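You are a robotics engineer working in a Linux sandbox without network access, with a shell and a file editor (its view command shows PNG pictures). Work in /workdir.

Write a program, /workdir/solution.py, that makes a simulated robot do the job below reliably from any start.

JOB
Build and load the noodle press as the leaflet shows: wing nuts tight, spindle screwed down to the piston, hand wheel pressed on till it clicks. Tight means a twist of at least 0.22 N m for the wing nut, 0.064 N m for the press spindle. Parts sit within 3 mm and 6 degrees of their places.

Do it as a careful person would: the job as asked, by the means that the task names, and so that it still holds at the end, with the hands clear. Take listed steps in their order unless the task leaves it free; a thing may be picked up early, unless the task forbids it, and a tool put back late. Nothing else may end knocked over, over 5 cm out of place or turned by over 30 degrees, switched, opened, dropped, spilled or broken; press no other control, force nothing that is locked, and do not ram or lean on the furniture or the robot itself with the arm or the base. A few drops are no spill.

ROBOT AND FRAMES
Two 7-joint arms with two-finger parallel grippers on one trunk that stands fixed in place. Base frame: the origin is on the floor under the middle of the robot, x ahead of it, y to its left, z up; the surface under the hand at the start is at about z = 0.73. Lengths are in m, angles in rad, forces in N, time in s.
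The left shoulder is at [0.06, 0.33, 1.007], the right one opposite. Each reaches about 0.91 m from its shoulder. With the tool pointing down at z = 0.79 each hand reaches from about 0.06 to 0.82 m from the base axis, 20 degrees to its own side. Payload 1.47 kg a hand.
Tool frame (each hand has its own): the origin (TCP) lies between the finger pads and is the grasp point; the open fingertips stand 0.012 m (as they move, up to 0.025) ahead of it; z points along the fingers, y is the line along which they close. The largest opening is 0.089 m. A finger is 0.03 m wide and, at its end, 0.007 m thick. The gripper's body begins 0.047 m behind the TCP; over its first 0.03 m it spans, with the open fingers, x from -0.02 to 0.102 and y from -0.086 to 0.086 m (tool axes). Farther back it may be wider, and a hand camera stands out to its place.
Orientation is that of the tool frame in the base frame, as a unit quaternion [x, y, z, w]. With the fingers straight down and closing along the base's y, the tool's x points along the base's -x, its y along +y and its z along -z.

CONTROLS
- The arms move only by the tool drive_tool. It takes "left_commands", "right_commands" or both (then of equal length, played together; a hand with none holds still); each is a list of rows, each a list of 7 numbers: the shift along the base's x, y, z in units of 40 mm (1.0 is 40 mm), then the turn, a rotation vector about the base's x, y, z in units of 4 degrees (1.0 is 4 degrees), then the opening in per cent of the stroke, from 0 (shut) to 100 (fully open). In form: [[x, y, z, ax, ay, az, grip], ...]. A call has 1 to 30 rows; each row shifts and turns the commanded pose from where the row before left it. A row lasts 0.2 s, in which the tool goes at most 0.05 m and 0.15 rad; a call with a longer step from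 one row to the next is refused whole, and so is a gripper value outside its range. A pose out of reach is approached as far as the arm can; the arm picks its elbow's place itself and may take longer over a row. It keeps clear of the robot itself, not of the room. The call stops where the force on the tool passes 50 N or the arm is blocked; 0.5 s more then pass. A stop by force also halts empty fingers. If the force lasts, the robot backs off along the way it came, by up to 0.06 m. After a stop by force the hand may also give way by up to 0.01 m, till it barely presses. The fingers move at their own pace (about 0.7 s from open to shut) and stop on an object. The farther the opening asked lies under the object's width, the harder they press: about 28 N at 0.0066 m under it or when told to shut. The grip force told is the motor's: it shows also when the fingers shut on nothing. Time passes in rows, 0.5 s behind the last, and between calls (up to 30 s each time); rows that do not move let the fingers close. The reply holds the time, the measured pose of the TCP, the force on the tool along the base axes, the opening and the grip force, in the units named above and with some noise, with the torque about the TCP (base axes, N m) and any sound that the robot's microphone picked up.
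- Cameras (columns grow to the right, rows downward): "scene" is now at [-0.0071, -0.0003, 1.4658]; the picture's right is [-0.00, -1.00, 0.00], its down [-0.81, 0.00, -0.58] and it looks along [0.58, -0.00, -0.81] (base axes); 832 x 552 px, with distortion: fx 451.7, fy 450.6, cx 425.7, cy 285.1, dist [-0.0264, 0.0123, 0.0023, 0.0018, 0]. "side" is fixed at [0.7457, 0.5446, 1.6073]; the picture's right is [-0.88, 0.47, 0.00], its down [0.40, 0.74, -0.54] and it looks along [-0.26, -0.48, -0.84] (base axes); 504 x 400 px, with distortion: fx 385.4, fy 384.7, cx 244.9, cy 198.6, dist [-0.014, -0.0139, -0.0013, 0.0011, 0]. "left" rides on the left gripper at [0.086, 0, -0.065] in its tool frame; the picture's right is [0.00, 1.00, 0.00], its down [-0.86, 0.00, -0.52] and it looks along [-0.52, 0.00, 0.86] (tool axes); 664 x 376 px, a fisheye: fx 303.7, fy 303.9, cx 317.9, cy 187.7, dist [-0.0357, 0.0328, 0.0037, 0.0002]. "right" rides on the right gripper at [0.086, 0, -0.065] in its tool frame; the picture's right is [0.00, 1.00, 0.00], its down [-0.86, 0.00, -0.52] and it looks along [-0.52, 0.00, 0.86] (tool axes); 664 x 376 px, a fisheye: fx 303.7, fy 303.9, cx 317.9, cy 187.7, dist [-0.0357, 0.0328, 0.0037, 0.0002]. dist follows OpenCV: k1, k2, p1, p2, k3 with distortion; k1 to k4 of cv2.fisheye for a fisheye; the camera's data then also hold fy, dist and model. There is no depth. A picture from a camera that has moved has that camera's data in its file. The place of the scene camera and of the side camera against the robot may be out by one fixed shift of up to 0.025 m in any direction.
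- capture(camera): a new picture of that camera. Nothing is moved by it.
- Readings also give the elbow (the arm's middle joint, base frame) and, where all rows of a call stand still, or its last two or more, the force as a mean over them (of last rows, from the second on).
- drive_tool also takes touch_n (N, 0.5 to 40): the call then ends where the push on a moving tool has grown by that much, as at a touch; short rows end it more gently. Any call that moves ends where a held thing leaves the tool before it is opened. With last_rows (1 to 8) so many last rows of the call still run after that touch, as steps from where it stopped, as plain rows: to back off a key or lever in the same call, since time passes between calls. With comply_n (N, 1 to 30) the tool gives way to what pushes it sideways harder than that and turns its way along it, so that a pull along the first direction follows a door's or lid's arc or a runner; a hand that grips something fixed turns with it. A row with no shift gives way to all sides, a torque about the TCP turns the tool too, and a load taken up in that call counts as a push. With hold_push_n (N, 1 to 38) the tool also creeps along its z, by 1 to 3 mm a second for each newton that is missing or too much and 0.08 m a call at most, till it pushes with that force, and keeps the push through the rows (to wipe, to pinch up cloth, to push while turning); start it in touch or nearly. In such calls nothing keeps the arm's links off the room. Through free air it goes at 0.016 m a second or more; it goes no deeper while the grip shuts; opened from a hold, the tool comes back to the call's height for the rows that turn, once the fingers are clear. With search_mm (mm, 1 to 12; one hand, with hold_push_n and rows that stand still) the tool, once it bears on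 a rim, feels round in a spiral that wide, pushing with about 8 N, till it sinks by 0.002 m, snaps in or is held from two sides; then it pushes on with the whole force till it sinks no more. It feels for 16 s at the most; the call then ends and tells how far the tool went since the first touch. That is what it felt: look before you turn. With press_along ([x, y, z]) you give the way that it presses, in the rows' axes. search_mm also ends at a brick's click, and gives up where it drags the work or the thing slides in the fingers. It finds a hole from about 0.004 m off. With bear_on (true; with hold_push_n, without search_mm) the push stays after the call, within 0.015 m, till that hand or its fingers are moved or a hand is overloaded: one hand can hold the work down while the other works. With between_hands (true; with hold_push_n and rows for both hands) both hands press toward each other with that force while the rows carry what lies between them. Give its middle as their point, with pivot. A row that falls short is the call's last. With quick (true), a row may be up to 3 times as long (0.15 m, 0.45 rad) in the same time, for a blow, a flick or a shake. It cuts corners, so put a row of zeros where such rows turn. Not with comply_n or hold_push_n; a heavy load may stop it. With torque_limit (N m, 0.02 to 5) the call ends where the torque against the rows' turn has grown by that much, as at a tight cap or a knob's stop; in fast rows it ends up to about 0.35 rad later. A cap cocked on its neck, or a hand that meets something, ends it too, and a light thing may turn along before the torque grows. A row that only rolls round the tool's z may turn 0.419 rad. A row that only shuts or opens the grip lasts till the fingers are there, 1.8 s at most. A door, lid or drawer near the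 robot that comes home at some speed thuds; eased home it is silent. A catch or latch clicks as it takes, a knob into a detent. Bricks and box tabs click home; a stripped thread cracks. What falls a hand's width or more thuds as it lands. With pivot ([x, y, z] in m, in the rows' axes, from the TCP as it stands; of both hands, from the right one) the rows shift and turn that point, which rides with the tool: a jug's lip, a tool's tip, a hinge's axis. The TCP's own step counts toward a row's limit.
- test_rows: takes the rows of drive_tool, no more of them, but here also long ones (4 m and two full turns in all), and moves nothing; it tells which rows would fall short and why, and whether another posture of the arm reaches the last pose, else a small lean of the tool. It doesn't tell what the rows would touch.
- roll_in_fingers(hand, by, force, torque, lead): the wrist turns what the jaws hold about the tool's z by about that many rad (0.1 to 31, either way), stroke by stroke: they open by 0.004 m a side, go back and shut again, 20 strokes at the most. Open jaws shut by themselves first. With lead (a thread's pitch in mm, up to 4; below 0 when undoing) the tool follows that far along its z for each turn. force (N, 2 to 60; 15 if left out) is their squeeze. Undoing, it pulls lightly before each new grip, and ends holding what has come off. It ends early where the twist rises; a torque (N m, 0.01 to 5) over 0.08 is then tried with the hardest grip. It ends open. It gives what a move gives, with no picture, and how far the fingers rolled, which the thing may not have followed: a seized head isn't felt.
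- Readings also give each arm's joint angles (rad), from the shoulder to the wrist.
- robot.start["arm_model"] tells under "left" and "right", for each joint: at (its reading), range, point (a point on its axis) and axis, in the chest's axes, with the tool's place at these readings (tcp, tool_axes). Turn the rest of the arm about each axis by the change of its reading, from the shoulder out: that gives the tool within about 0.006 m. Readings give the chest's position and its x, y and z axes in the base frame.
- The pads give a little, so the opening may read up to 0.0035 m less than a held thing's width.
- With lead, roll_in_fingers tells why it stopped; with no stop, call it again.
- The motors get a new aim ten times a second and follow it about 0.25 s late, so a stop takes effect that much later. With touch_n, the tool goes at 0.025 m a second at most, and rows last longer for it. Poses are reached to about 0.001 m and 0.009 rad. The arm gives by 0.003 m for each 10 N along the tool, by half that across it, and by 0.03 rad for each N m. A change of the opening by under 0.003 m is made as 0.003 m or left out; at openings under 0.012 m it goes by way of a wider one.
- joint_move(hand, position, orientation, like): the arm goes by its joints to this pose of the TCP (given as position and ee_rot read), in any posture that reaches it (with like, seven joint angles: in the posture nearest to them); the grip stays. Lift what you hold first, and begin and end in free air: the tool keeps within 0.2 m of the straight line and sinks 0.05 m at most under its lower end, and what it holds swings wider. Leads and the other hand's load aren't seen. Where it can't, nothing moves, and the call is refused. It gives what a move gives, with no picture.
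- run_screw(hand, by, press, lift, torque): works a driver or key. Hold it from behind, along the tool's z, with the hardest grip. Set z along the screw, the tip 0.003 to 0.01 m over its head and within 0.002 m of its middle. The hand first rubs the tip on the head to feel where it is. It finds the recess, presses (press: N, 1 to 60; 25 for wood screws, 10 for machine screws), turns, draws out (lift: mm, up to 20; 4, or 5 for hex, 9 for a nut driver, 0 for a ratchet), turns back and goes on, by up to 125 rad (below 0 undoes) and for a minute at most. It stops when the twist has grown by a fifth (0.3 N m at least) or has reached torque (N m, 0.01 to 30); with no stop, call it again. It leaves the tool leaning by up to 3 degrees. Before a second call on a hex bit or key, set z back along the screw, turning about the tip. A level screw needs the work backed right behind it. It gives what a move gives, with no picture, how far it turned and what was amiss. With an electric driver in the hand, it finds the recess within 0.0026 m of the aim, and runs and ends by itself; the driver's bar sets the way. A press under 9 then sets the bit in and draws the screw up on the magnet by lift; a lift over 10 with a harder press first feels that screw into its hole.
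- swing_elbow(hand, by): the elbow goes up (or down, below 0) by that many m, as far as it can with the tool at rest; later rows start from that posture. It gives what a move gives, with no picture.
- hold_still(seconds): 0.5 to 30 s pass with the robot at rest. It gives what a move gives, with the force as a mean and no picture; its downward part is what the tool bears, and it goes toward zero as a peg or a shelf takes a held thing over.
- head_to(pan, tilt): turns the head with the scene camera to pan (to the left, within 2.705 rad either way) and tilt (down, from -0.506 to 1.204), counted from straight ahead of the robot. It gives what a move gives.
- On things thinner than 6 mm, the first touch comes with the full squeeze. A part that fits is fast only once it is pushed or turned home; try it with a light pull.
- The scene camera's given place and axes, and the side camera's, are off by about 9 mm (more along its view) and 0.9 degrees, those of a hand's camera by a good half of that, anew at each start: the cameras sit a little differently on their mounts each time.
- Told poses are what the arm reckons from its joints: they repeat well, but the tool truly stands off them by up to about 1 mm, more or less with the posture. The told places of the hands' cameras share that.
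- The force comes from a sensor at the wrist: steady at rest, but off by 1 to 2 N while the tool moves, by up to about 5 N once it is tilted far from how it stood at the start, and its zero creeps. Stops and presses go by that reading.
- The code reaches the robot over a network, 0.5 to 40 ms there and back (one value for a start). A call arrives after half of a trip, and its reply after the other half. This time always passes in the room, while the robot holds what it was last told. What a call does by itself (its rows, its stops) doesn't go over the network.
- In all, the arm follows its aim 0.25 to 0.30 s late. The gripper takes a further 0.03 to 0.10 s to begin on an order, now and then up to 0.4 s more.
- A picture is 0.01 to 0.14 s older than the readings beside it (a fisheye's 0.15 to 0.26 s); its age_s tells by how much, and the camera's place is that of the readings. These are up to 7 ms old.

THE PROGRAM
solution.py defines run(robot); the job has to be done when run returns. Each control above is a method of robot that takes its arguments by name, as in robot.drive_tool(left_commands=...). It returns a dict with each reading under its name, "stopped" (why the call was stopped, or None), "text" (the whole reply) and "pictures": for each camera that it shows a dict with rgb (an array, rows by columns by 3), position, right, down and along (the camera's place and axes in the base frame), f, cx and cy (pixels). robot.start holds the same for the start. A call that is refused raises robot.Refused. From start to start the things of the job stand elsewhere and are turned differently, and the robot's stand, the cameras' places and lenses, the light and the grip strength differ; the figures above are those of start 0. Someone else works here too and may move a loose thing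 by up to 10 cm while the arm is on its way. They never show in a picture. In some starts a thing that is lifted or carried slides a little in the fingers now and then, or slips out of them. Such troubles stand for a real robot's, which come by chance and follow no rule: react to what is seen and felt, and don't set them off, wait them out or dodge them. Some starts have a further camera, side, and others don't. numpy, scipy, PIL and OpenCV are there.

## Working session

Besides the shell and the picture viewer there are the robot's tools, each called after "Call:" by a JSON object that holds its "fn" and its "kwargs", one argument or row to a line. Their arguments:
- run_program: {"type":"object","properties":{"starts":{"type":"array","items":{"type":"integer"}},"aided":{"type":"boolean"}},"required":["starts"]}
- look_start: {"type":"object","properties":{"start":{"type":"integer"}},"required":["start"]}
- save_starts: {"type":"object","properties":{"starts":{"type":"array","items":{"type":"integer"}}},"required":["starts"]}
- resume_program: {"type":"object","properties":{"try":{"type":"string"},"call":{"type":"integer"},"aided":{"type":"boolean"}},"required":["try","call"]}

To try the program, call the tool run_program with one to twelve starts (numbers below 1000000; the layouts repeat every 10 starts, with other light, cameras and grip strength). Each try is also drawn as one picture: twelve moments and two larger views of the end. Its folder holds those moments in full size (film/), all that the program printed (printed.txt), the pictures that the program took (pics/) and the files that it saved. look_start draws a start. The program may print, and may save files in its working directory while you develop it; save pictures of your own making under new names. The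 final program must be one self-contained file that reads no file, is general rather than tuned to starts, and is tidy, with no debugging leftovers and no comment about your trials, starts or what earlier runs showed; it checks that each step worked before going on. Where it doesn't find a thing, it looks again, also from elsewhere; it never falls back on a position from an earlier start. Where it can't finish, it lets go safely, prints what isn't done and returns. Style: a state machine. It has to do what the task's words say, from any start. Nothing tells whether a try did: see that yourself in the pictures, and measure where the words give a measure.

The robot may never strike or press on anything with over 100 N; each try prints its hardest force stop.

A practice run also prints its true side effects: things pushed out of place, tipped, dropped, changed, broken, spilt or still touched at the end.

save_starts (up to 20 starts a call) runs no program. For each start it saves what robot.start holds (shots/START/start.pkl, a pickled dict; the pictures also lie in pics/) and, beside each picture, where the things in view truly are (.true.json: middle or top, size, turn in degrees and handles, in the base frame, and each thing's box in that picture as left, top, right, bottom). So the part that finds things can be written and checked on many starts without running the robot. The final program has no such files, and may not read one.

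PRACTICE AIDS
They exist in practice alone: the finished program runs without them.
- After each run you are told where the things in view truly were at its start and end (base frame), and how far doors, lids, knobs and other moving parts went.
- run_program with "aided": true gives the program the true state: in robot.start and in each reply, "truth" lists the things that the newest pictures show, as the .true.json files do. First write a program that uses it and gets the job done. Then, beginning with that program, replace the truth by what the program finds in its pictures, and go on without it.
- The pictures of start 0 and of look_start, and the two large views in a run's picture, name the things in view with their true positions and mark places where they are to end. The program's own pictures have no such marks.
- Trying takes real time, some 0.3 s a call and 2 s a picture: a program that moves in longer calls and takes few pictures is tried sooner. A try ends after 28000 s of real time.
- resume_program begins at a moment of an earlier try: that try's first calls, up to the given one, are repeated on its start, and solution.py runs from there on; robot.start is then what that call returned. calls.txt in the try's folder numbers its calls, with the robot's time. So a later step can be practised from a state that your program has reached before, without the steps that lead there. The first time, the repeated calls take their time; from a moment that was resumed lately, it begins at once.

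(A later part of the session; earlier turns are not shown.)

```bash
cd /workdir; cat src/50_find.py src/60_arm.py
```

```text
# ---------------------------------------------------------------- finding things

CHART_STEP = 0.0015
WORK_AREA = ((0.24, 0.96), (-0.54, 0.54))


class Chart:
    """Where the views agree on edges in level planes over an area, and the circles that these edges form."""

    def __init__(self, views, area):
        self.views, self.area = views, area
        self.xs, self.ys = (np.arange(*span, CHART_STEP) for span in area)
        self.planes = {}

    def plane(self, height):
        """Each edge as a complex number: its clearness, at twice the angle of its normal."""
        level = round(height / 0.002)
        if level not in self.planes:
            self.planes[level] = np.vstack([self.strip(self.xs[first:first + 120], level * 0.002)
                                            for first in range(0, len(self.xs), 120)])
        return self.planes[level]

    def strip(self, xs, height):
        points = grid(xs, self.ys, [height]).reshape(len(xs), len(self.ys), 3).astype(np.float32)
        total, weights = 0, 0.05
        for view in self.views:
            pixels = view.project(points)
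            flat = sampled(view.smooth, pixels)
            dx, dy = (cv2.Sobel(flat, cv2.CV_32F, *order, scale=1 / 8) for order in ((0, 1), (1, 0)))
            xx, xy, yy = (np.einsum("ijk,ijk->ij", a, b) for a, b in ((dx, dx), (dx, dy), (dy, dy)))
            noise = (0.025 * (flat.sum(2) / 3 + 40)) ** 2
            weight = view.covers(pixels) * view.nearness(points, 0.25)
            total, weights = total + weight * (xx - yy + 2j * xy) / (xx + yy + 3 * noise), weights + weight
        return total / weights

    def circles(self, tube, floor, count):
        """The likeliest places of the tube's top face."""
        plane = self.plane(floor + tube.high)
        span = int(tube.outer / CHART_STEP) + 3
        offsets = (np.arange(-span, span + 1)[:, None] + 1j * np.arange(-span, span + 1)) * CHART_STEP
        band = sum(np.exp(-0.5 * ((abs(offsets) - r) / (0.5 * CHART_STEP)) ** 2) for r in (tube.outer, tube.inner) if r)
        kernel = band / band.sum() * np.exp(2j * np.angle(offsets))
        response = sum(cv2.filter2D(part(plane), -1, part(kernel)) for part in (np.real, np.imag))
        peaks = np.argwhere(response == cv2.dilate(response, np.ones((9, 9))))
        peaks = peaks[np.argsort(-response[tuple(peaks.T)])[:count]]
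        return [np.array([self.xs[i], self.ys[j], floor]) for i, j in peaks]

    def headings(self, shape, place):
        """The shape with its first solid at the place, turned so that its top edges fit best."""
        poses = [standing(*place, yaw) @ frame(-shape.solids[0].centre) for yaw in np.arange(0, 360, 1.0)]
        edges = shape.fixed_edges[(shape.fixed_edges[:, 5] == 0) & (abs(shape.fixed_edges[:, 2] - EYE) < 0.003)]
        plane = self.plane(place[2] + EYE)

        def likeness(pose):
            i, j = np.round((carry(pose, edges[:, :3])[:, :2] - (self.xs[0], self.ys[0])) / CHART_STEP).astype(int).T
            tangents = edges[:, 3:] @ pose[:2, :3].T @ (1, 1j)
            return -np.real(plane[i.clip(0, len(self.xs) - 1), j.clip(0, len(self.ys) - 1)] * tangents.conj() ** 2).sum()

        return max(poses, key=likeness)


def best_views(views, thing, count=6):
    points = thing.skin[::17]
    seeing = [view for view in views if view.covers(view.project(points)).mean() > 0.15]
    return sorted(seeing, key=lambda view: np.linalg.norm(view.eye - thing.middle))[:count]


def colour_match(thing, views, others=()):
    """How well the thing's main colour is shown where it is thought to be, from 0 to 1."""
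    shape, colour = thing.shape, thing.shape.solids[0].colour
    points = thing.skin[shape.colours == colour]
    points = points[::1 + len(points) // 400]
    shown = []
    for view in views:
        pixels = view.project(points)
        seen = view.covers(pixels)
        for blocker in (thing, *others):
            seen[seen] = ~blocker.shape.hides(blocker.pose, points[seen], view.eye)
        shown.extend(view.tint(sampled(view.smooth, pixels)[seen]))
    return float(likeness(np.median(shown, 0), colour)) if len(shown) > 5 else 0.0


class Tinge:
    """Where the views show one colour that the known things do not account for."""

    def __init__(self, views, colour, known):
        def alike(solid):
            return likeness(np.array(TINTS[solid.colour][0]), colour) > 0.1

        self.views = views
        self.maps = [as_bytes(likeness(view.tint(view.smooth), colour) * open_sky, open_sky)
                     for view in views for open_sky in [view.open_sky * (1 - view.outline(known, alike))]]

    def at(self, points):
        points, total = np.float32(points), np.tile(np.float32((0, 0.03)), (len(points), 1))
        for view, shown in zip(self.views, self.maps):
            total += view.nearness(points, 0.3)[:, None] * sampled(shown, view.project(points)) / 255
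        return (total[:, 0] / total[:, 1]) ** 2

    def spots(self, area, count):
        """The middles of the clearest small patches of the colour."""
        axes = [np.arange(*span, 0.004) for span in area] + [TABLE + np.array([0.01, 0.025, 0.04])]
        points = grid(*axes).reshape(*map(len, axes), 3)
        tinge = self.at(points.reshape(-1, 3)).reshape(points.shape[:3])
        contrast = cv2.GaussianBlur(tinge, (0, 0), 1.5) - 1.5 * cv2.GaussianBlur(tinge, (0, 0), 8)
        best = contrast.max(2)
        peaks = np.argwhere(best == cv2.dilate(best, np.ones((11, 11))))
        return [points[i, j, 0] for i, j in peaks[np.argsort(-best[tuple(peaks.T)])[:count]]]

    def pose_near(self, shape, spot, upright):
        """The pose near the spot in which the shape is filled with the colour and the air around it is not."""
        span, step = shape.radius + 0.03, 0.002
        axes = [np.arange(c - span, c + span, step) for c in spot[:2]] + [np.arange(TABLE - step, TABLE + 0.08, step)]
        volume = self.at(grid(*axes)).reshape(*map(len, axes))
        inside, around = (RANDOM.permutation(points)[:80] - shape.middle for points in (shape.skin, shape.halo))
        probes, signs = np.vstack([0.85 * inside, around]), np.r_[np.ones(len(inside)), -0.6 * np.ones(len(around))]
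        free = np.array([0, 0, 1.0]) if upright else np.ones(3)
        turns = Rotation.from_rotvec(3 * free * noise(4000, 3))
        places = spot + shape.radius / 3 * noise(4000, 3)
        for spread in (0.005, 0.003, 0.002, 0.001, 0.0):
            points = np.float32(probes) @ np.float32(turns.inv().as_matrix())
            resting = TABLE - points[:, :len(inside), 2].min(1) / 0.85
            places[:, 2] = TABLE + shape.middle[2] if upright else np.maximum(places[:, 2], resting)
            points += (places - [axis[0] for axis in axes])[:, None]
            cells = [(points[..., k] / step + 0.5).astype(np.int16).clip(0, len(axes[k]) - 1) for k in range(3)]
            scores = volume[tuple(cells)] @ signs
            leaders = np.argsort(-scores)[:60]
            kin = np.repeat(leaders, 25)
            turns = Rotation.from_rotvec(spread / shape.radius * 1.5 * free * noise(len(kin), 3)) * turns[kin]
            places = places[kin] + spread * noise(len(kin), 3)
        return frame(places[0], turns[0].as_matrix()) @ frame(-shape.middle)


def fitted(thing, views, known, reach, freedoms=None):
    """The thing at the pose near its own that the views bear out best, with a score for edges and colour together."""
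    if freedoms is None:
        freedoms = FREE if tilt_of(thing.pose) > 5 or thing.kind == "spindle" else SLIDING if thing.shape.round else ON_TABLE
    others = [other for other in known if other is not thing and other.kind != "leaflet"]
    views = best_views(views, thing)
    if not views:
        return replace(thing, score=0.0)
    pose, score = fit(thing.shape, thing.pose, views, freedoms, reach, [(other.shape, other.pose) for other in others])
    moved = replace(thing, pose=pose)
    moved.score = score * min(1.0, 2 * colour_match(moved, views, others)) ** 0.5
    return moved


def plausible(thing, known):
    """Whether the thing would rest steadily, without sharing its room with the table or with a known thing."""
    skin = thing.skin
    near = [other for other in known if np.linalg.norm(other.middle - thing.middle) < other.shape.radius + thing.shape.radius]
    borne = np.any([skin[:, 2] < TABLE + 0.0035] + [other.holds(skin, 0.0035) for other in near], 0)
    if not borne.any() or skin[:, 2].min() < TABLE - 0.004:
        return False
    steady = cv2.pointPolygonTest(cv2.convexHull(np.float32(skin[borne, :2])), skin[:, :2].mean(0), True) > -0.005
    return steady and not any(o.holds(skin, -0.0015).mean() > 0.04 or o.holds(skin, 0.001).mean() > 0.4 for o in near)


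def by_rims(kind, chart, known):
    """Upright candidates, from the circles of their top faces."""
    shape = SHAPES[kind]
    floors = [TABLE, TABLE + RIB] if kind == "seal" else [TABLE]
    places = [place for floor in floors for place in chart.circles(shape.solids[0], floor, 14 if kind == "base" else 9)]
    poses = [frame(place) if shape.round else chart.headings(shape, place) for place in places]
    return [fitted(Thing(kind, pose), chart.views, known, 0.003) for pose in poses]


def tipped(thing, views, known):
    """The best of the poses that are found by tipping a lying thing about either of its ends."""
    for height, angle in 2 * list(itertools.product((0.8, 0.3), (-0.7, -0.4, -0.15, 0.15, 0.4, 0.7))):
        level = np.cross(UP, thing.pose[:3, 2]) + 0.05 * noise(3)
        hinge = frame(carry(thing.pose, height * thing.shape.high[2] * UP))
        pose = twisted(hinge, np.r_[0, 0, 0, angle * level / np.linalg.norm(level)]) @ np.linalg.inv(hinge) @ thing.pose
        other = fitted(replace(thing, pose=pose), views, known, 0.005, FREE)
        thing = max(thing, other, key=lambda thing: thing.score + 0.1 * plausible(thing, known))
    return thing


def by_colour(kind, views, area, known, upright):
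    """Candidates from patches of the thing's colour, upright or lying any way."""
    shape = SHAPES[kind]
    tinge = Tinge(views, shape.solids[0].colour, known)
    found = [fitted(Thing(kind, tinge.pose_near(shape, spot, upright)), views, known, 0.005, None if upright else FREE)
             for spot in tinge.spots(area, 6)]
    return found if upright else [tipped(thing, views, known) for thing in sorted(found, key=lambda thing: -thing.score)[:3]]


def find(kind, count, chart, known):
    """Up to so many things of the kind in the chart's area, besides the known ones."""
    ways = [lambda: by_rims(kind, chart, known),
            lambda: by_colour(kind, chart.views, chart.area, known, True),
            lambda: by_colour(kind, chart.views, chart.area, known, False)]
    found = []
    for way in ways[{"wing nut": 1, "dough": 1, "spindle": 2}.get(kind, 0):]:
        for thing in sorted(way() if len(found) < count else [], key=lambda thing: -thing.score):
            if len(found) < count and thing.score > sure(kind) and plausible(thing, known + found):
                found.append(thing)
    return found


def sure(kind):
    """The score from which a thing counts as seen."""
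    return 0.25 if kind in ("dough", "spindle", "wing nut") else 0.36


def find_clutter(views, known):
    """Points on the edges of things that are not part of the job: no view shows them empty, most show an edge."""
    maps = []
    for view in views:
        tint = view.tint(view.smooth)
        bare = np.maximum(likeness(tint, "table"), likeness(tint, "side table")) > 0.15
        empty = np.maximum(cv2.erode(bare.astype(np.uint8), np.ones((5, 5))), view.outline(known))
        edged = view.tensor[..., 0] + view.tensor[..., 2] > 4 * view.tensor[..., 3]
        maps.append(np.dstack([empty, edged, np.ones_like(empty)]) * view.open_sky[..., None])
    found = []
    for height in TABLE + np.arange(0.008, 0.14, 0.004):
        points = np.float32(grid(spaced(0.28, 0.92, 0.004), spaced(-0.62, 0.62, 0.004), [height]))
        votes = np.zeros((len(points), 2), np.float32)
        for view, shown in zip(views, maps):
            if len(points):
                shown = sampled(shown, view.project(points))
                points, votes = points[shown[:, 0] < 0.5], (votes + shown[:, 1:])[shown[:, 0] < 0.5]
        found.append(points[(votes[:, 1] > 3.5) & (votes[:, 0] > 0.85 * votes[:, 1])])
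    return np.vstack(found)


# ---------------------------------------------------------------- the arms

ARM_SPAN = 0.640
WRIST_RANGE = np.radians(155)


class Trouble(Exception):
    """Something did not go as planned; the job takes stock and tries again."""


def pointing(position, heading, lean=0.0, roll=0.0):
    """A tool pose: the camera toward the heading, the gripper leaning toward the camera and rolled sideways."""
    return frame(position) @ turn("ZYX", heading, lean, 180 + roll)


def line(start, goal, step, turn_step=0.12):
    """The poses along the shortest way from the start to the goal, the start left out."""
    twist = np.r_[goal[:3, 3] - start[:3, 3], Rotation.from_matrix(goal[:3, :3] @ start[:3, :3].T).as_rotvec()]
    count = int(max(np.linalg.norm(twist[:3]) / step, np.linalg.norm(twist[3:]) / turn_step)) + 1
    return [twisted(start, twist * (k + 1) / count) for k in range(count)]


class Arm:
    def __init__(self, robot, name, side):
        self.robot, self.name, self.side = robot, name, side
        self.shoulder = np.array([0.06, 0.33 * side, 1.007])
        self.mount = np.eye(4)
        self.opening = FULL_OPENING
        self.read(robot.start)
        self.aim = self.pose

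    def read(self, reply):
        self.reply = reply
        self.pose = frame(reply[f"{self.name}_position"], Rotation.from_quat(reply[f"{self.name}_ee_rot"]).as_matrix())
        self.width = reply[f"{self.name}_width"]
        self.squeeze = reply[f"{self.name}_finger_force"]
        self.force = np.array(reply.get(f"{self.name}_mean force", reply[f"{self.name}_contact_force"]))
        self.torque = np.array(reply[f"{self.name}_torque"])
        self.last_joint = reply[f"{self.name}_joint angles"][6]

    def wrist(self, tools):
        """Where the wrist's middle stands for these tool poses: it sits off the tool's axis, toward the shoulder."""
        along = tools[..., :3, 2]
        flange = tools[..., :3, 3] - 0.247 * along
        inward = self.shoulder - flange
        inward = inward - (inward * along).sum(-1, keepdims=True) * along
        return flange + 0.076 * inward / np.linalg.norm(inward, axis=-1, keepdims=True)

    def stretch(self, tools):
        return np.linalg.norm(self.wrist(tools) - self.shoulder, axis=-1)

    def bearing(self, tools):
        away = tools[..., :3, 3] - 0.247 * tools[..., :3, 2] - self.shoulder
        return np.arctan2(away[..., 1], away[..., 0])

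    def posture(self, tools):
        """Tool poses as position, swing away from straight down and roll of the wrist."""
        along = tools[..., :3, 2]
        axis = np.cross(-UP, along)
        sine = np.linalg.norm(axis, axis=-1, keepdims=True) + 1e-12
        swing = axis / sine * np.arctan2(sine, -along[..., 2:])
        level = Rotation.from_rotvec(-swing).apply(np.array(tools[..., :3, 0]))
        roll = wrapped(np.arctan2(level[..., 1], level[..., 0]) - self.bearing(tools), 2 * np.pi)
        return np.concatenate([tools[..., :3, 3], swing, roll[..., None]], -1)

    def tool_in(self, posture):
        swung = frame(posture[:3], Rotation.from_rotvec(posture[3:6]).as_matrix())
        return swung @ pointing((0, 0, 0), np.degrees(posture[6] + self.bearing(swung @ turn("x", 180))))

    def drawn_in(self, tool):
        """The pose, brought toward the shoulder as far as it takes to be in reach."""
        away = (self.wrist(tool) - self.shoulder) * (1, 1, 0)
        return shifted(tool, -1.1 * max(self.stretch(tool) - ARM_SPAN, 0) * away / np.linalg.norm(away))

    def sweep(self, start, goal):
        """The poses from the start to the goal on a way that never winds the wrist past its end."""
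        first, last = self.posture(start), self.posture(goal)
        if gap(start, self.aim) < 0.3 and np.trace(start[:3, :3].T @ self.aim[:3, :3]) > 2.99:
            first[6] = self.side * self.last_joint + wrapped(first[6] - self.side * self.last_joint, 2 * np.pi)
        change = last - first
        turning = np.linalg.norm(change[3:6]) + abs(change[6] + self.bearing(goal) - self.bearing(start))
        count = int(max(np.linalg.norm(change[:3]) / 0.035, turning / 0.125)) + 1
        return [self.drawn_in(self.tool_in(first + change * k / count)) for k in range(1, count)] + [goal]

    def rows(self, poses):
        steps = zip([self.aim, *poses], poses)
        grip = float(np.clip(100 * self.opening / FULL_OPENING, 0, 100))
        return [[*((b[:3, 3] - a[:3, 3]) / 0.04).tolist(),
                 *(Rotation.from_matrix(b[:3, :3] @ a[:3, :3].T).as_rotvec(degrees=True) / 4).tolist(), grip] for a, b in steps]

    def can_follow(self, poses):
        few = [poses[k] for k in np.unique(np.linspace(0, len(poses) - 1, 30).round().astype(int))]
        try:
            reply = self.robot.test_rows(**{f"{self.name}_commands": self.rows(few)})
        except self.robot.Refused:
            return True
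        return "fall short" not in reply["text"]

    def drive(self, poses, **options):
        """Goes through the poses, a row for each; tells why the arm stopped on the way, if it did."""
        for first in range(0, len(poses), 30):
            batch = poses[first:first + 30]
            self.read(self.robot.drive_tool(**{f"{self.name}_commands": self.rows(batch)}, **options))
            self.aim = batch[-1]
            if self.reply["stopped"] or gap(self.aim, self.pose) > 0.012:
                self.aim = self.pose
                return self.reply["stopped"] or "the arm fell short"
        return None

    def follow(self, poses):
        """Goes through the poses in free air and comes to rest."""
        dense = [pose for a, b in zip([self.aim, *poses], poses) for pose in line(a, b, 0.045, 0.14)]
        stopped = self.drive(dense + poses[-1:] * 3)
        if stopped:
            raise Trouble(stopped)
        self.aim = line(self.aim, self.pose, np.inf, np.inf)[0] if gap(self.aim, self.pose) > 0.003 else self.eased()

    def eased(self):
        """The aim, moved part of the way to the reading: the joints' coarse steps average out, a lasting offset does not."""
        turn_off = Rotation.from_matrix(self.pose[:3, :3] @ self.aim[:3, :3].T).as_rotvec()
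        return twisted(self.aim, 0.35 * np.r_[self.pose[:3, 3] - self.aim[:3, 3], turn_off])

    def move(self, goal, step=0.015):
        self.follow(line(self.aim, goal, step, 0.08))

    def feel(self, goal, step, push=3.5):
        """Goes toward the goal until the tool touches something; tells whether it did."""
        stopped = self.drive(line(self.aim, goal, step, 0.03) + [goal], touch_n=push)
        if stopped and "force on the tool" not in stopped:
            raise Trouble(stopped)
        return bool(stopped)

    def with_roll(self, tool, degrees):
        """The pose, turned about the tool's axis till the wrist's roll is that many degrees."""
        return tool @ turn("z", np.degrees(self.posture(tool)[6]) - degrees)

    def roll(self, degrees, pace, **options):
        """Turns the tool about its own axis, by the pace each row; tells why it stopped early, if it did."""
        angles = spaced(0, degrees, pace)[1:]
        stopped = self.drive([self.aim @ turn("z", angle) for angle in (*angles, degrees, degrees, degrees)], **options)
        self.aim = shifted(self.aim, (self.pose - self.aim)[2, 3] * UP * ("hold_push_n" in options))
        return stopped

    def heard(self, sound):
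        return sound in self.reply["text"]

    def set_opening(self, opening):
        self.opening = min(opening, FULL_OPENING)
        self.drive([self.aim] * 3)

    def look(self):
        picture = self.robot.capture(camera=self.name)["pictures"][self.name]
        return View(picture, self.pose, self.width, self.mount)
```

```bash
cd /workdir; cat src/70_plan.py src/80_steps.py
```

```text
# ---------------------------------------------------------------- grasps

@dataclass(frozen=True)
class Patch:
    """Where the pads may press on a part: a rectangle across the closing line, in the part's frame turned by the yaw."""
    width: float
    zs: tuple
    xs: tuple = (0.0, 0.0)
    y: float = 0.0
    yaw: float = 0.0
    roll: float = 0.0
    cost: float = 0.0


@dataclass(frozen=True, eq=False)
class Grasp:
    pose: np.ndarray
    width: float
    cost: float

    @property
    def coaxial(self):
        return self.pose[2, 2] < -0.999 and np.linalg.norm(self.pose[:2, 3]) < 0.001


def bar_patches(nearest, rolls):
    return [Patch(0.021, (0.002, EYE), (x - 0.014, x + 0.014), roll=roll, cost=5 * abs(x) + abs(roll) / 25)
            for middle in (nearest, 0.063) for x in (-middle, middle) for roll in rolls]


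REVERSIBLE = ("short pillar", "long pillar", "barrel", "dough", "piston", "seal", "yoke")
DIE_PATCHES = [Patch(0.052, (0.0135, 0.024))]
PATCHES = {
    "bowl": [Patch(0.006, (0.014, 0.029), y=side * 0.0405, roll=-side * 12) for side in SIDES],
    "sieve": [Patch(0.059, (0.005, 0.038))],
    "short pillar": [Patch(0.0246, (0.015, 0.050))],
    "long pillar": [Patch(0.0246, (0.030, 0.070))],
    "yoke": bar_patches(0.047, (0, -15, 15)),
    "bridge": bar_patches(0.034, (0, -12, 12, -22, 22)),
    "brass die": DIE_PATCHES,
    "copper die": DIE_PATCHES,
    "black die": DIE_PATCHES,
    "seal": [Patch(0.040, (-0.001, 0.009))],
    "barrel": [Patch(0.040, (0.015, 0.050))],
    "dough": [Patch(0.032, (0.025, 0.046))],
    "piston": [Patch(0.033, (0.004, 0.024))],
    "wing nut": [Patch(0.018, (0.0015, 0.010)), *[Patch(0.041, (0.009, 0.021), yaw=yaw, cost=0.5) for yaw in (75, 90, 105)]],
    "spindle": [Patch(0.028, (0.052, 0.064)), Patch(0.012, (0.020, 0.048), cost=1.0)],
    "wheel": [Patch(0.058, (0.002, 0.013))],
}


@functools.cache
def grasps(kind):
    """All the ways to hold a part, the surest first. The more of a patch the pads cover, the surer the hold."""
    found, itself = [], Obstacles(SHAPES[kind].skin)
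    for patch in PATCHES[kind]:
        spots = np.insert(grid(spaced(*patch.xs, 0.002), spaced(*patch.zs, 0.001)), 1, patch.y, axis=1)
        leans = np.arange(-112.5, 113, 7.5) if SHAPES[kind].round else np.arange(-52.5, 53, 7.5)
        tall = np.ptp(patch.zs) > 0.025
        for lean, aside, height in itertools.product(leans, [0] if tall else [0, -0.007, 0.007],
                                                     np.arange(*patch.zs, 0.006 if tall else 0.003)):
            deeper = 0.008 * (abs(lean) > 55)
            tips = pointing((np.mean(patch.xs), patch.y, height), 0, lean, patch.roll) @ frame((aside, 0, deeper))
            local = carry(np.linalg.inv(tips), spots)
            covered = spots[(np.abs(local[:, 0]) < 0.0145) & (local[:, 2] < 1e-4) & (local[:, 2] > -0.03)]
            extent = np.ptp(covered[:, 2]) if len(covered) else 0
            pose = turn("z", patch.yaw) @ tips @ frame((0, 0, -fingertip(patch.width)))
            if extent > 0.0055 and itself.room(pose[None], patch.width + 0.005).min() > 0.0005:
                found.append(Grasp(pose, patch.width, patch.cost + 3 * np.exp(-extent / 0.008) + 25 * abs(aside)))
    return sorted(found, key=lambda grasp: grasp.cost)


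def alike_poses(kind, pose):
    """The poses in which the part looks the same as in this one."""
    shape, poses = SHAPES[kind], [pose]
    if kind in REVERSIBLE and tilt_of(pose) > 45:
        poses.append(pose @ frame(shape.high[2] * UP) @ turn("x", 180))
    if shape.round and tilt_of(pose) > 5:
        poses = [pose @ turn("z", np.degrees(np.arctan2(pose[2, 1], pose[2, 0]))) for pose in poses]
    return np.array([pose @ turn("z", yaw) for pose in poses for yaw in range(0, 360, 15 if shape.round else 180)])


# ---------------------------------------------------------------- room to move

ROOMY = 0.025
HOVER = 0.07
GROUND = 0.0012
CRUISING_HEIGHT = TABLE + 0.125


class Obstacles:
    """Points on everything that the hand must keep clear of."""

    def __init__(self, points):
        self.points = points

    def around(self, place, radius=0.25):
        return Obstacles(self.points[(np.abs(self.points - place).max(1) < radius) | (self.points[:, 2] > TABLE + 0.15)])

    def sparse(self):
        cells = np.floor(self.points / 0.012).astype(int) @ (1, 1000, 1000000)
        return Obstacles(self.points[np.unique(cells, return_index=True)[1]])

    def distances(self, shape, poses, most=ROOMY):
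        """For each pose of the shape and each of its solids: how far it is at least from the nearest point."""
        local = (self.points - poses[:, None, :3, 3]) @ poses[:, :3, :3]
        close = np.ones(local.shape[:2], bool)
        for axis in range(3):
            close &= (local[..., axis] > shape.low[axis] - most) & (local[..., axis] < shape.high[axis] + most)
        least, local, counts = np.full((len(poses), len(shape.solids)), most), local[close], close.sum(1)
        if len(local):
            distances = np.column_stack([solid.distance(local) for solid in shape.solids])
            least[counts > 0] = np.minimum.reduceat(distances, (np.cumsum(counts) - counts)[counts > 0]).clip(max=most)
        return least

    def room(self, tools, opening, most=ROOMY):
        """For each tool pose: the room around the fingers, and that around the rest of the hand."""
        distances = self.distances(hand_shape(round(1000 * opening)), tools, most)
        return np.column_stack([distances[:, FINGERS].min(1), np.delete(distances, FINGERS, 1).min(1)])

    def passable(self, tools, opening):
        """A quick test that rules out the tool poses in which the hand is plainly in the way."""
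        rooms = np.minimum(self.sparse.room(tools, opening, 0.005), ground_room(tools, opening) - (GROUND, 0.004))
        return (rooms > (0, 0.004)).all(1)

    def forearm_room(self, arm, tool):
        wrist, tall = arm.wrist(tool), self.sparse.points[self.sparse.points[:, 2] > TABLE + 0.06]
        joints = np.array([carry(tool, (0, 0, -0.2)), carry(tool, (0, 0, -0.26)),
                           *(wrist + share * (arm.shoulder - wrist) for share in (0, 0.1, 0.2, 0.3, 0.4))])
        return min(np.sqrt(((tall[:, None] - joints) ** 2).sum(2).min(initial=1)), joints[:, 2].min() - TABLE) - 0.06


def ground_room(tools, opening):
    """For each tool pose: how high the fingers and the rest of the hand stand over the table."""
    vertices = [solid.vertices for solid in hand_shape(round(1000 * opening)).solids]
    lowest = np.column_stack([(tools[:, 2, :3] @ corners.T).min(1) for corners in vertices]) + tools[:, 2, 3:] - TABLE
    return np.column_stack([lowest[:, FINGERS].min(1), np.delete(lowest, FINGERS, 1).min(1)])


def tightness(fingers, body):
    """The cost of so little room around the hand."""
    if fingers < 0.001 or body < 0.004:
        return np.inf
    return 0.6 * max(1 - fingers / 0.005, 0) ** 2 + 2.5 * max(1 - body / 0.02, 0) ** 2


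def strain(arm, tools):
    """The cost of these tool poses for the arm."""
    postures, stretch = arm.posture(tools), arm.stretch(tools)
    swing, roll = np.degrees(np.linalg.norm(postures[:, 3:6], axis=1)), np.abs(postures[:, 6])
    outward = ((tools[:, :3, 3] - arm.shoulder) * tools[:, :3, 2])[:, :2].sum(1)
    across = np.maximum(-arm.side * tools[:, 1, 3], 0)
    cost = (across + 0.4 * (swing / 45) ** 2 + 1.5 * np.maximum(1 - (ARM_SPAN - stretch) / 0.03, 0) ** 2
            + 0.2 * (roll / WRIST_RANGE) ** 4 + 2 * np.maximum(-outward, 0) + 2 * np.maximum(0.35 - stretch, 0))
    return np.where((stretch < ARM_SPAN) & (stretch > 0.22) & (roll < WRIST_RANGE) & (swing < 80), cost, np.inf)


@dataclass
class Stance:
    """How the hand takes or leaves a part: the part's pose, how wide the fingers stand and how far the part is let fall."""
    cost: float
    part: np.ndarray = None
    opening: float = 0.0
    drop: float = 0.0


@dataclass
class Plan:
    arm: Arm
    thing: Thing
    grasp: Grasp
    take: Stance
    leave: Stance
    seat: "Seat"

    @property
    def cost(self):
        return self.grasp.cost + self.take.cost + self.leave.cost


@dataclass
class Seat:
    """Where a part is to go: the poses it may have there, the height at which it first meets what receives it,
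    and how far it may be let slide down the rest of the way."""
    poses: np.ndarray
    mouth: float
    slide: float = 0.0
    upright_hand: bool = False
    on_press: bool = True


def backed_off(tool, distance):
    return tool @ frame((0, 0, -distance))


class Planner:
    """Chooses the arm and the grasp with which one thing is taken from where it is and left at a seat."""

    def __init__(self, thing, others, clutter):
        self.thing = thing
        self.others = Obstacles(np.vstack([other.skin for other in others]))
        self.near = self.others.around(thing.middle)
        self.itself = Obstacles(thing.skin)
        self.clutter = Obstacles(clutter).around(thing.middle)
        self.poses = alike_poses(thing.kind, thing.pose)
        self.taking = functools.cache(self.taking)

    def cost_to_take(self, arm, tool, width, opening):
        way = np.array([backed_off(tool, distance) for distance in (0, 0.02, 0.045, HOVER)])
        fingers, body = np.vstack([self.near.room(way, opening), self.near.room(way[:1], width),
                                   self.itself.room(way, opening) + (0.001, 0.008)]).min(0)
        unknown = self.clutter.room(way[:1], opening).min()
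        return tightness(fingers, min(body, self.near.forearm_room(arm, tool))) + 2 * np.clip(1 - unknown / 0.008, 0, 1)

    def taking(self, arm, grasp):
        tools = self.poses @ grasp.pose
        costs, best = strain(arm, tools), Stance(np.inf)
        order = np.argsort(costs)[:np.isfinite(costs).sum()]
        for k in order[self.near.passable(tools[order], grasp.width)]:
            for spare in (0.022, 0.012):
                cost, opening = costs[k] + 30 * (0.022 - spare), min(grasp.width + spare, FULL_OPENING)
                if cost < best.cost - 0.05:
                    cost += self.cost_to_take(arm, tools[k], grasp.width, opening)
                    best = min(best, Stance(cost, self.poses[k], opening), key=lambda stance: stance.cost)
        return best

    @staticmethod
    def cost_to_leave(near, arm, tool, width, opening, rise):
        down = np.array([shifted(tool, height * UP) for height in spaced(0, rise, 0.025)])
        away = np.array([backed_off(tool, distance) for distance in (0, 0.02, 0.05)])
        fingers, body = np.vstack([near.room(down, width), near.room(away, opening)]).min(0)
        return tightness(fingers, min(body, near.forearm_room(arm, tool)))

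    def leaving(self, arm, grasp, seat, near, budget):
        tools, best = seat.poses @ grasp.pose, Stance(budget)
        rise = seat.mouth - seat.poses[0, 2, 3] + 0.03
        costs = np.maximum(strain(arm, tools), strain(arm, frame(rise * UP) @ tools))
        opening = min(grasp.width + 0.009, FULL_OPENING)
        drops = np.array([drop for drop in DROPS if drop <= seat.slide])
        order = np.argsort(costs)[:(costs < budget).sum()]
        for k in order[near.passable(frame(drops[-1] * UP) @ tools[order], grasp.width)][:8]:
            raised = np.array([shifted(tools[k], drop * UP) for drop in drops])
            clear = near.passable(raised, grasp.width) if costs[k] < best.cost - 0.05 else []
            for drop, tool in list(zip(drops[clear], raised[clear]))[:3]:
                cost = costs[k] + 30 * drop
                if cost < best.cost - 0.05:
                    cost += self.cost_to_leave(near, arm, tool, grasp.width, opening, rise - drop)
                    best = min(best, Stance(cost, seat.poses[k], opening, drop), key=lambda stance: stance.cost)
        return best

    def plan(self, arms, seat, shunned=(), limit=7.0):
        """The cheapest plan under the limit, or None. Shunned are the pairs of an arm and a grasp that have failed."""
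        near, best = self.others.around(seat.poses[0, :3, 3] + 0.05 * UP), None
        usable = [grasp for grasp in grasps(self.thing.kind) if grasp.coaxial or not seat.upright_hand]
        held = np.array([grasp.pose for grasp in usable])
        options = []
        for arm in arms:
            taking, leaving = (strain(arm, (poses @ held[:, None]).reshape(-1, 4, 4)).reshape(len(held), -1).min(1)
                               for poses in (self.poses, seat.poses))
            options += [(grasp.cost + a + b, b, arm, grasp) for grasp, a, b in zip(usable, taking, leaving)]
        for least, leaving, arm, grasp in sorted(options, key=lambda option: option[0]):
            if least >= limit:
                break
            take = self.taking(arm, grasp)
            if grasp.cost + take.cost + leaving >= limit or (arm, grasp) in shunned:
                continue
            leave = self.leaving(arm, grasp, seat, near, limit - grasp.cost - take.cost)
            if leave.part is not None:
                best = Plan(arm, self.thing, grasp, take, leave, seat)
                limit = 0.9 * best.cost - 0.1
        return best


DROPS = (0.0, 0.003, 0.006, 0.010, 0.014, 0.018, 0.022, 0.026, 0.030, 0.035, 0.040, 0.050, 0.060)


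def route(arm, start, goal, obstacles, opening, load=None):
    """The lowest way from one tool pose to another that leaves room around the hand and its load (shape, pose in hand)."""
    def room(tools):
        tools = np.array(tools)
        carried = obstacles.sparse.distances(load[0], tools @ load[1]).min() if load else ROOMY
        return min(obstacles.sparse.room(tools, opening).min(), ground_room(tools, opening).min(), carried,
                   *(obstacles.forearm_room(arm, tool) for tool in tools))

    wanted, best = min(0.022, room([start, goal]) - 0.002), (-np.inf, None)
    lowest = 0.0 if gap(start, goal) < 0.05 else CRUISING_HEIGHT
    for height in [lowest, *np.arange(CRUISING_HEIGHT + 0.035, 1.1, 0.035)]:
        ends = [arm.drawn_in(shifted(pose, (height - pose[2, 3]) * UP)) if height > pose[2, 3] else pose for pose in (start, goal)]
        poses = line(start, ends[0], 0.03) + ends[:1] + arm.sweep(*ends) + ends[1:] + line(ends[1], goal, 0.03)
        least = room([pose for a, b in zip([start, *poses], poses) for pose in line(a, b, 0.02, 0.1)])
        if least >= wanted:
            return poses
        best = max(best, (least, poses), key=lambda option: option[0])
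    if best[0] < min(wanted, 0.006):
        raise Trouble("there is no free way for the hand")
    return best[1]


# ---------------------------------------------------------------- the leaflet's steps

@dataclass(eq=False)
class Step:
    """One part to put in place. The place and the heights are in the base's frame."""
    kind: str
    x: float
    y: float
    z: float
    mouth: float
    slide: float = 0.0
    receiver: str = "base"
    thing: Thing = None


ROD_TIP = ROD_TOP + 0.003
YOKE_Z = PLATE + 0.050
DIE_TOP = YOKE_Z + 0.024
BARREL_Z = YOKE_Z + 0.018
BARREL_TOP = BARREL_Z + 0.050
PISTON_Z = YOKE_Z + 0.003 + 0.048
BRIDGE_Z = YOKE_Z + EYE + 0.070


def leaflet_steps():
    def in_middle(kind, z, mouth, slide=0.0, receiver="base"):
        return [Step(kind, 0, ROD_Y, z, mouth, slide, receiver)]

    def on_rods(kind, z, slide=0.0):
        return [Step(kind, side * ROD_X, ROD_Y, z, ROD_TIP, slide, "rods") for side in SIDES]

    return [*in_middle("bowl", PLATE, RING_TOP),
            Step("copper die", -DIE_X, DIE_Y, PLATE, RING_TOP),
            Step("black die", DIE_X, DIE_Y, PLATE, RING_TOP),
            *in_middle("sieve", PLATE + 0.003, PLATE + 0.008, 0.0, "bowl"),
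            *on_rods("short pillar", PLATE, 0.06),
            *in_middle("yoke", YOKE_Z, ROD_TIP, 0.01, "rods"),
            *in_middle("brass die", YOKE_Z, YOKE_Z + EYE, 0.003, "yoke"),
            *in_middle("seal", BARREL_Z - 0.004, DIE_TOP, 0.014, "brass die"),
            *in_middle("barrel", BARREL_Z, DIE_TOP, 0.0, "brass die"),
            *in_middle("dough", YOKE_Z + 0.003, BARREL_TOP, 0.04, "barrel"),
            *in_middle("piston", PISTON_Z, BARREL_TOP, 0.01, "barrel"),
            *on_rods("long pillar", YOKE_Z + EYE, 0.02),
            *in_middle("bridge", BRIDGE_Z, ROD_TIP, 0.0, "rods"),
            *on_rods("wing nut", BRIDGE_Z + EYE),
            *in_middle("spindle", PISTON_Z + 0.024, BRIDGE_Z + 0.020, 0.0, "bridge"),
            *in_middle("wheel", PISTON_Z + 0.024 + 0.064, PISTON_Z + 0.024 + 0.075, 0.0, "spindle")]


@dataclass(frozen=True)
class Thread:
    """How a part is screwed home: its height over the seat when the thread catches, the turn of one stroke in degrees,
    the opening that clears the part, the twist that the job asks for and the twist to aim at."""
    catch: float
    stroke: float
    clear: float
    tight: float
    aim: float


THREADS = {"wing nut": Thread(0.010, 180, 0.056, 0.22, 0.32), "spindle": Thread(0.011, 270, 0.044, 0.064, 0.12)}
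```

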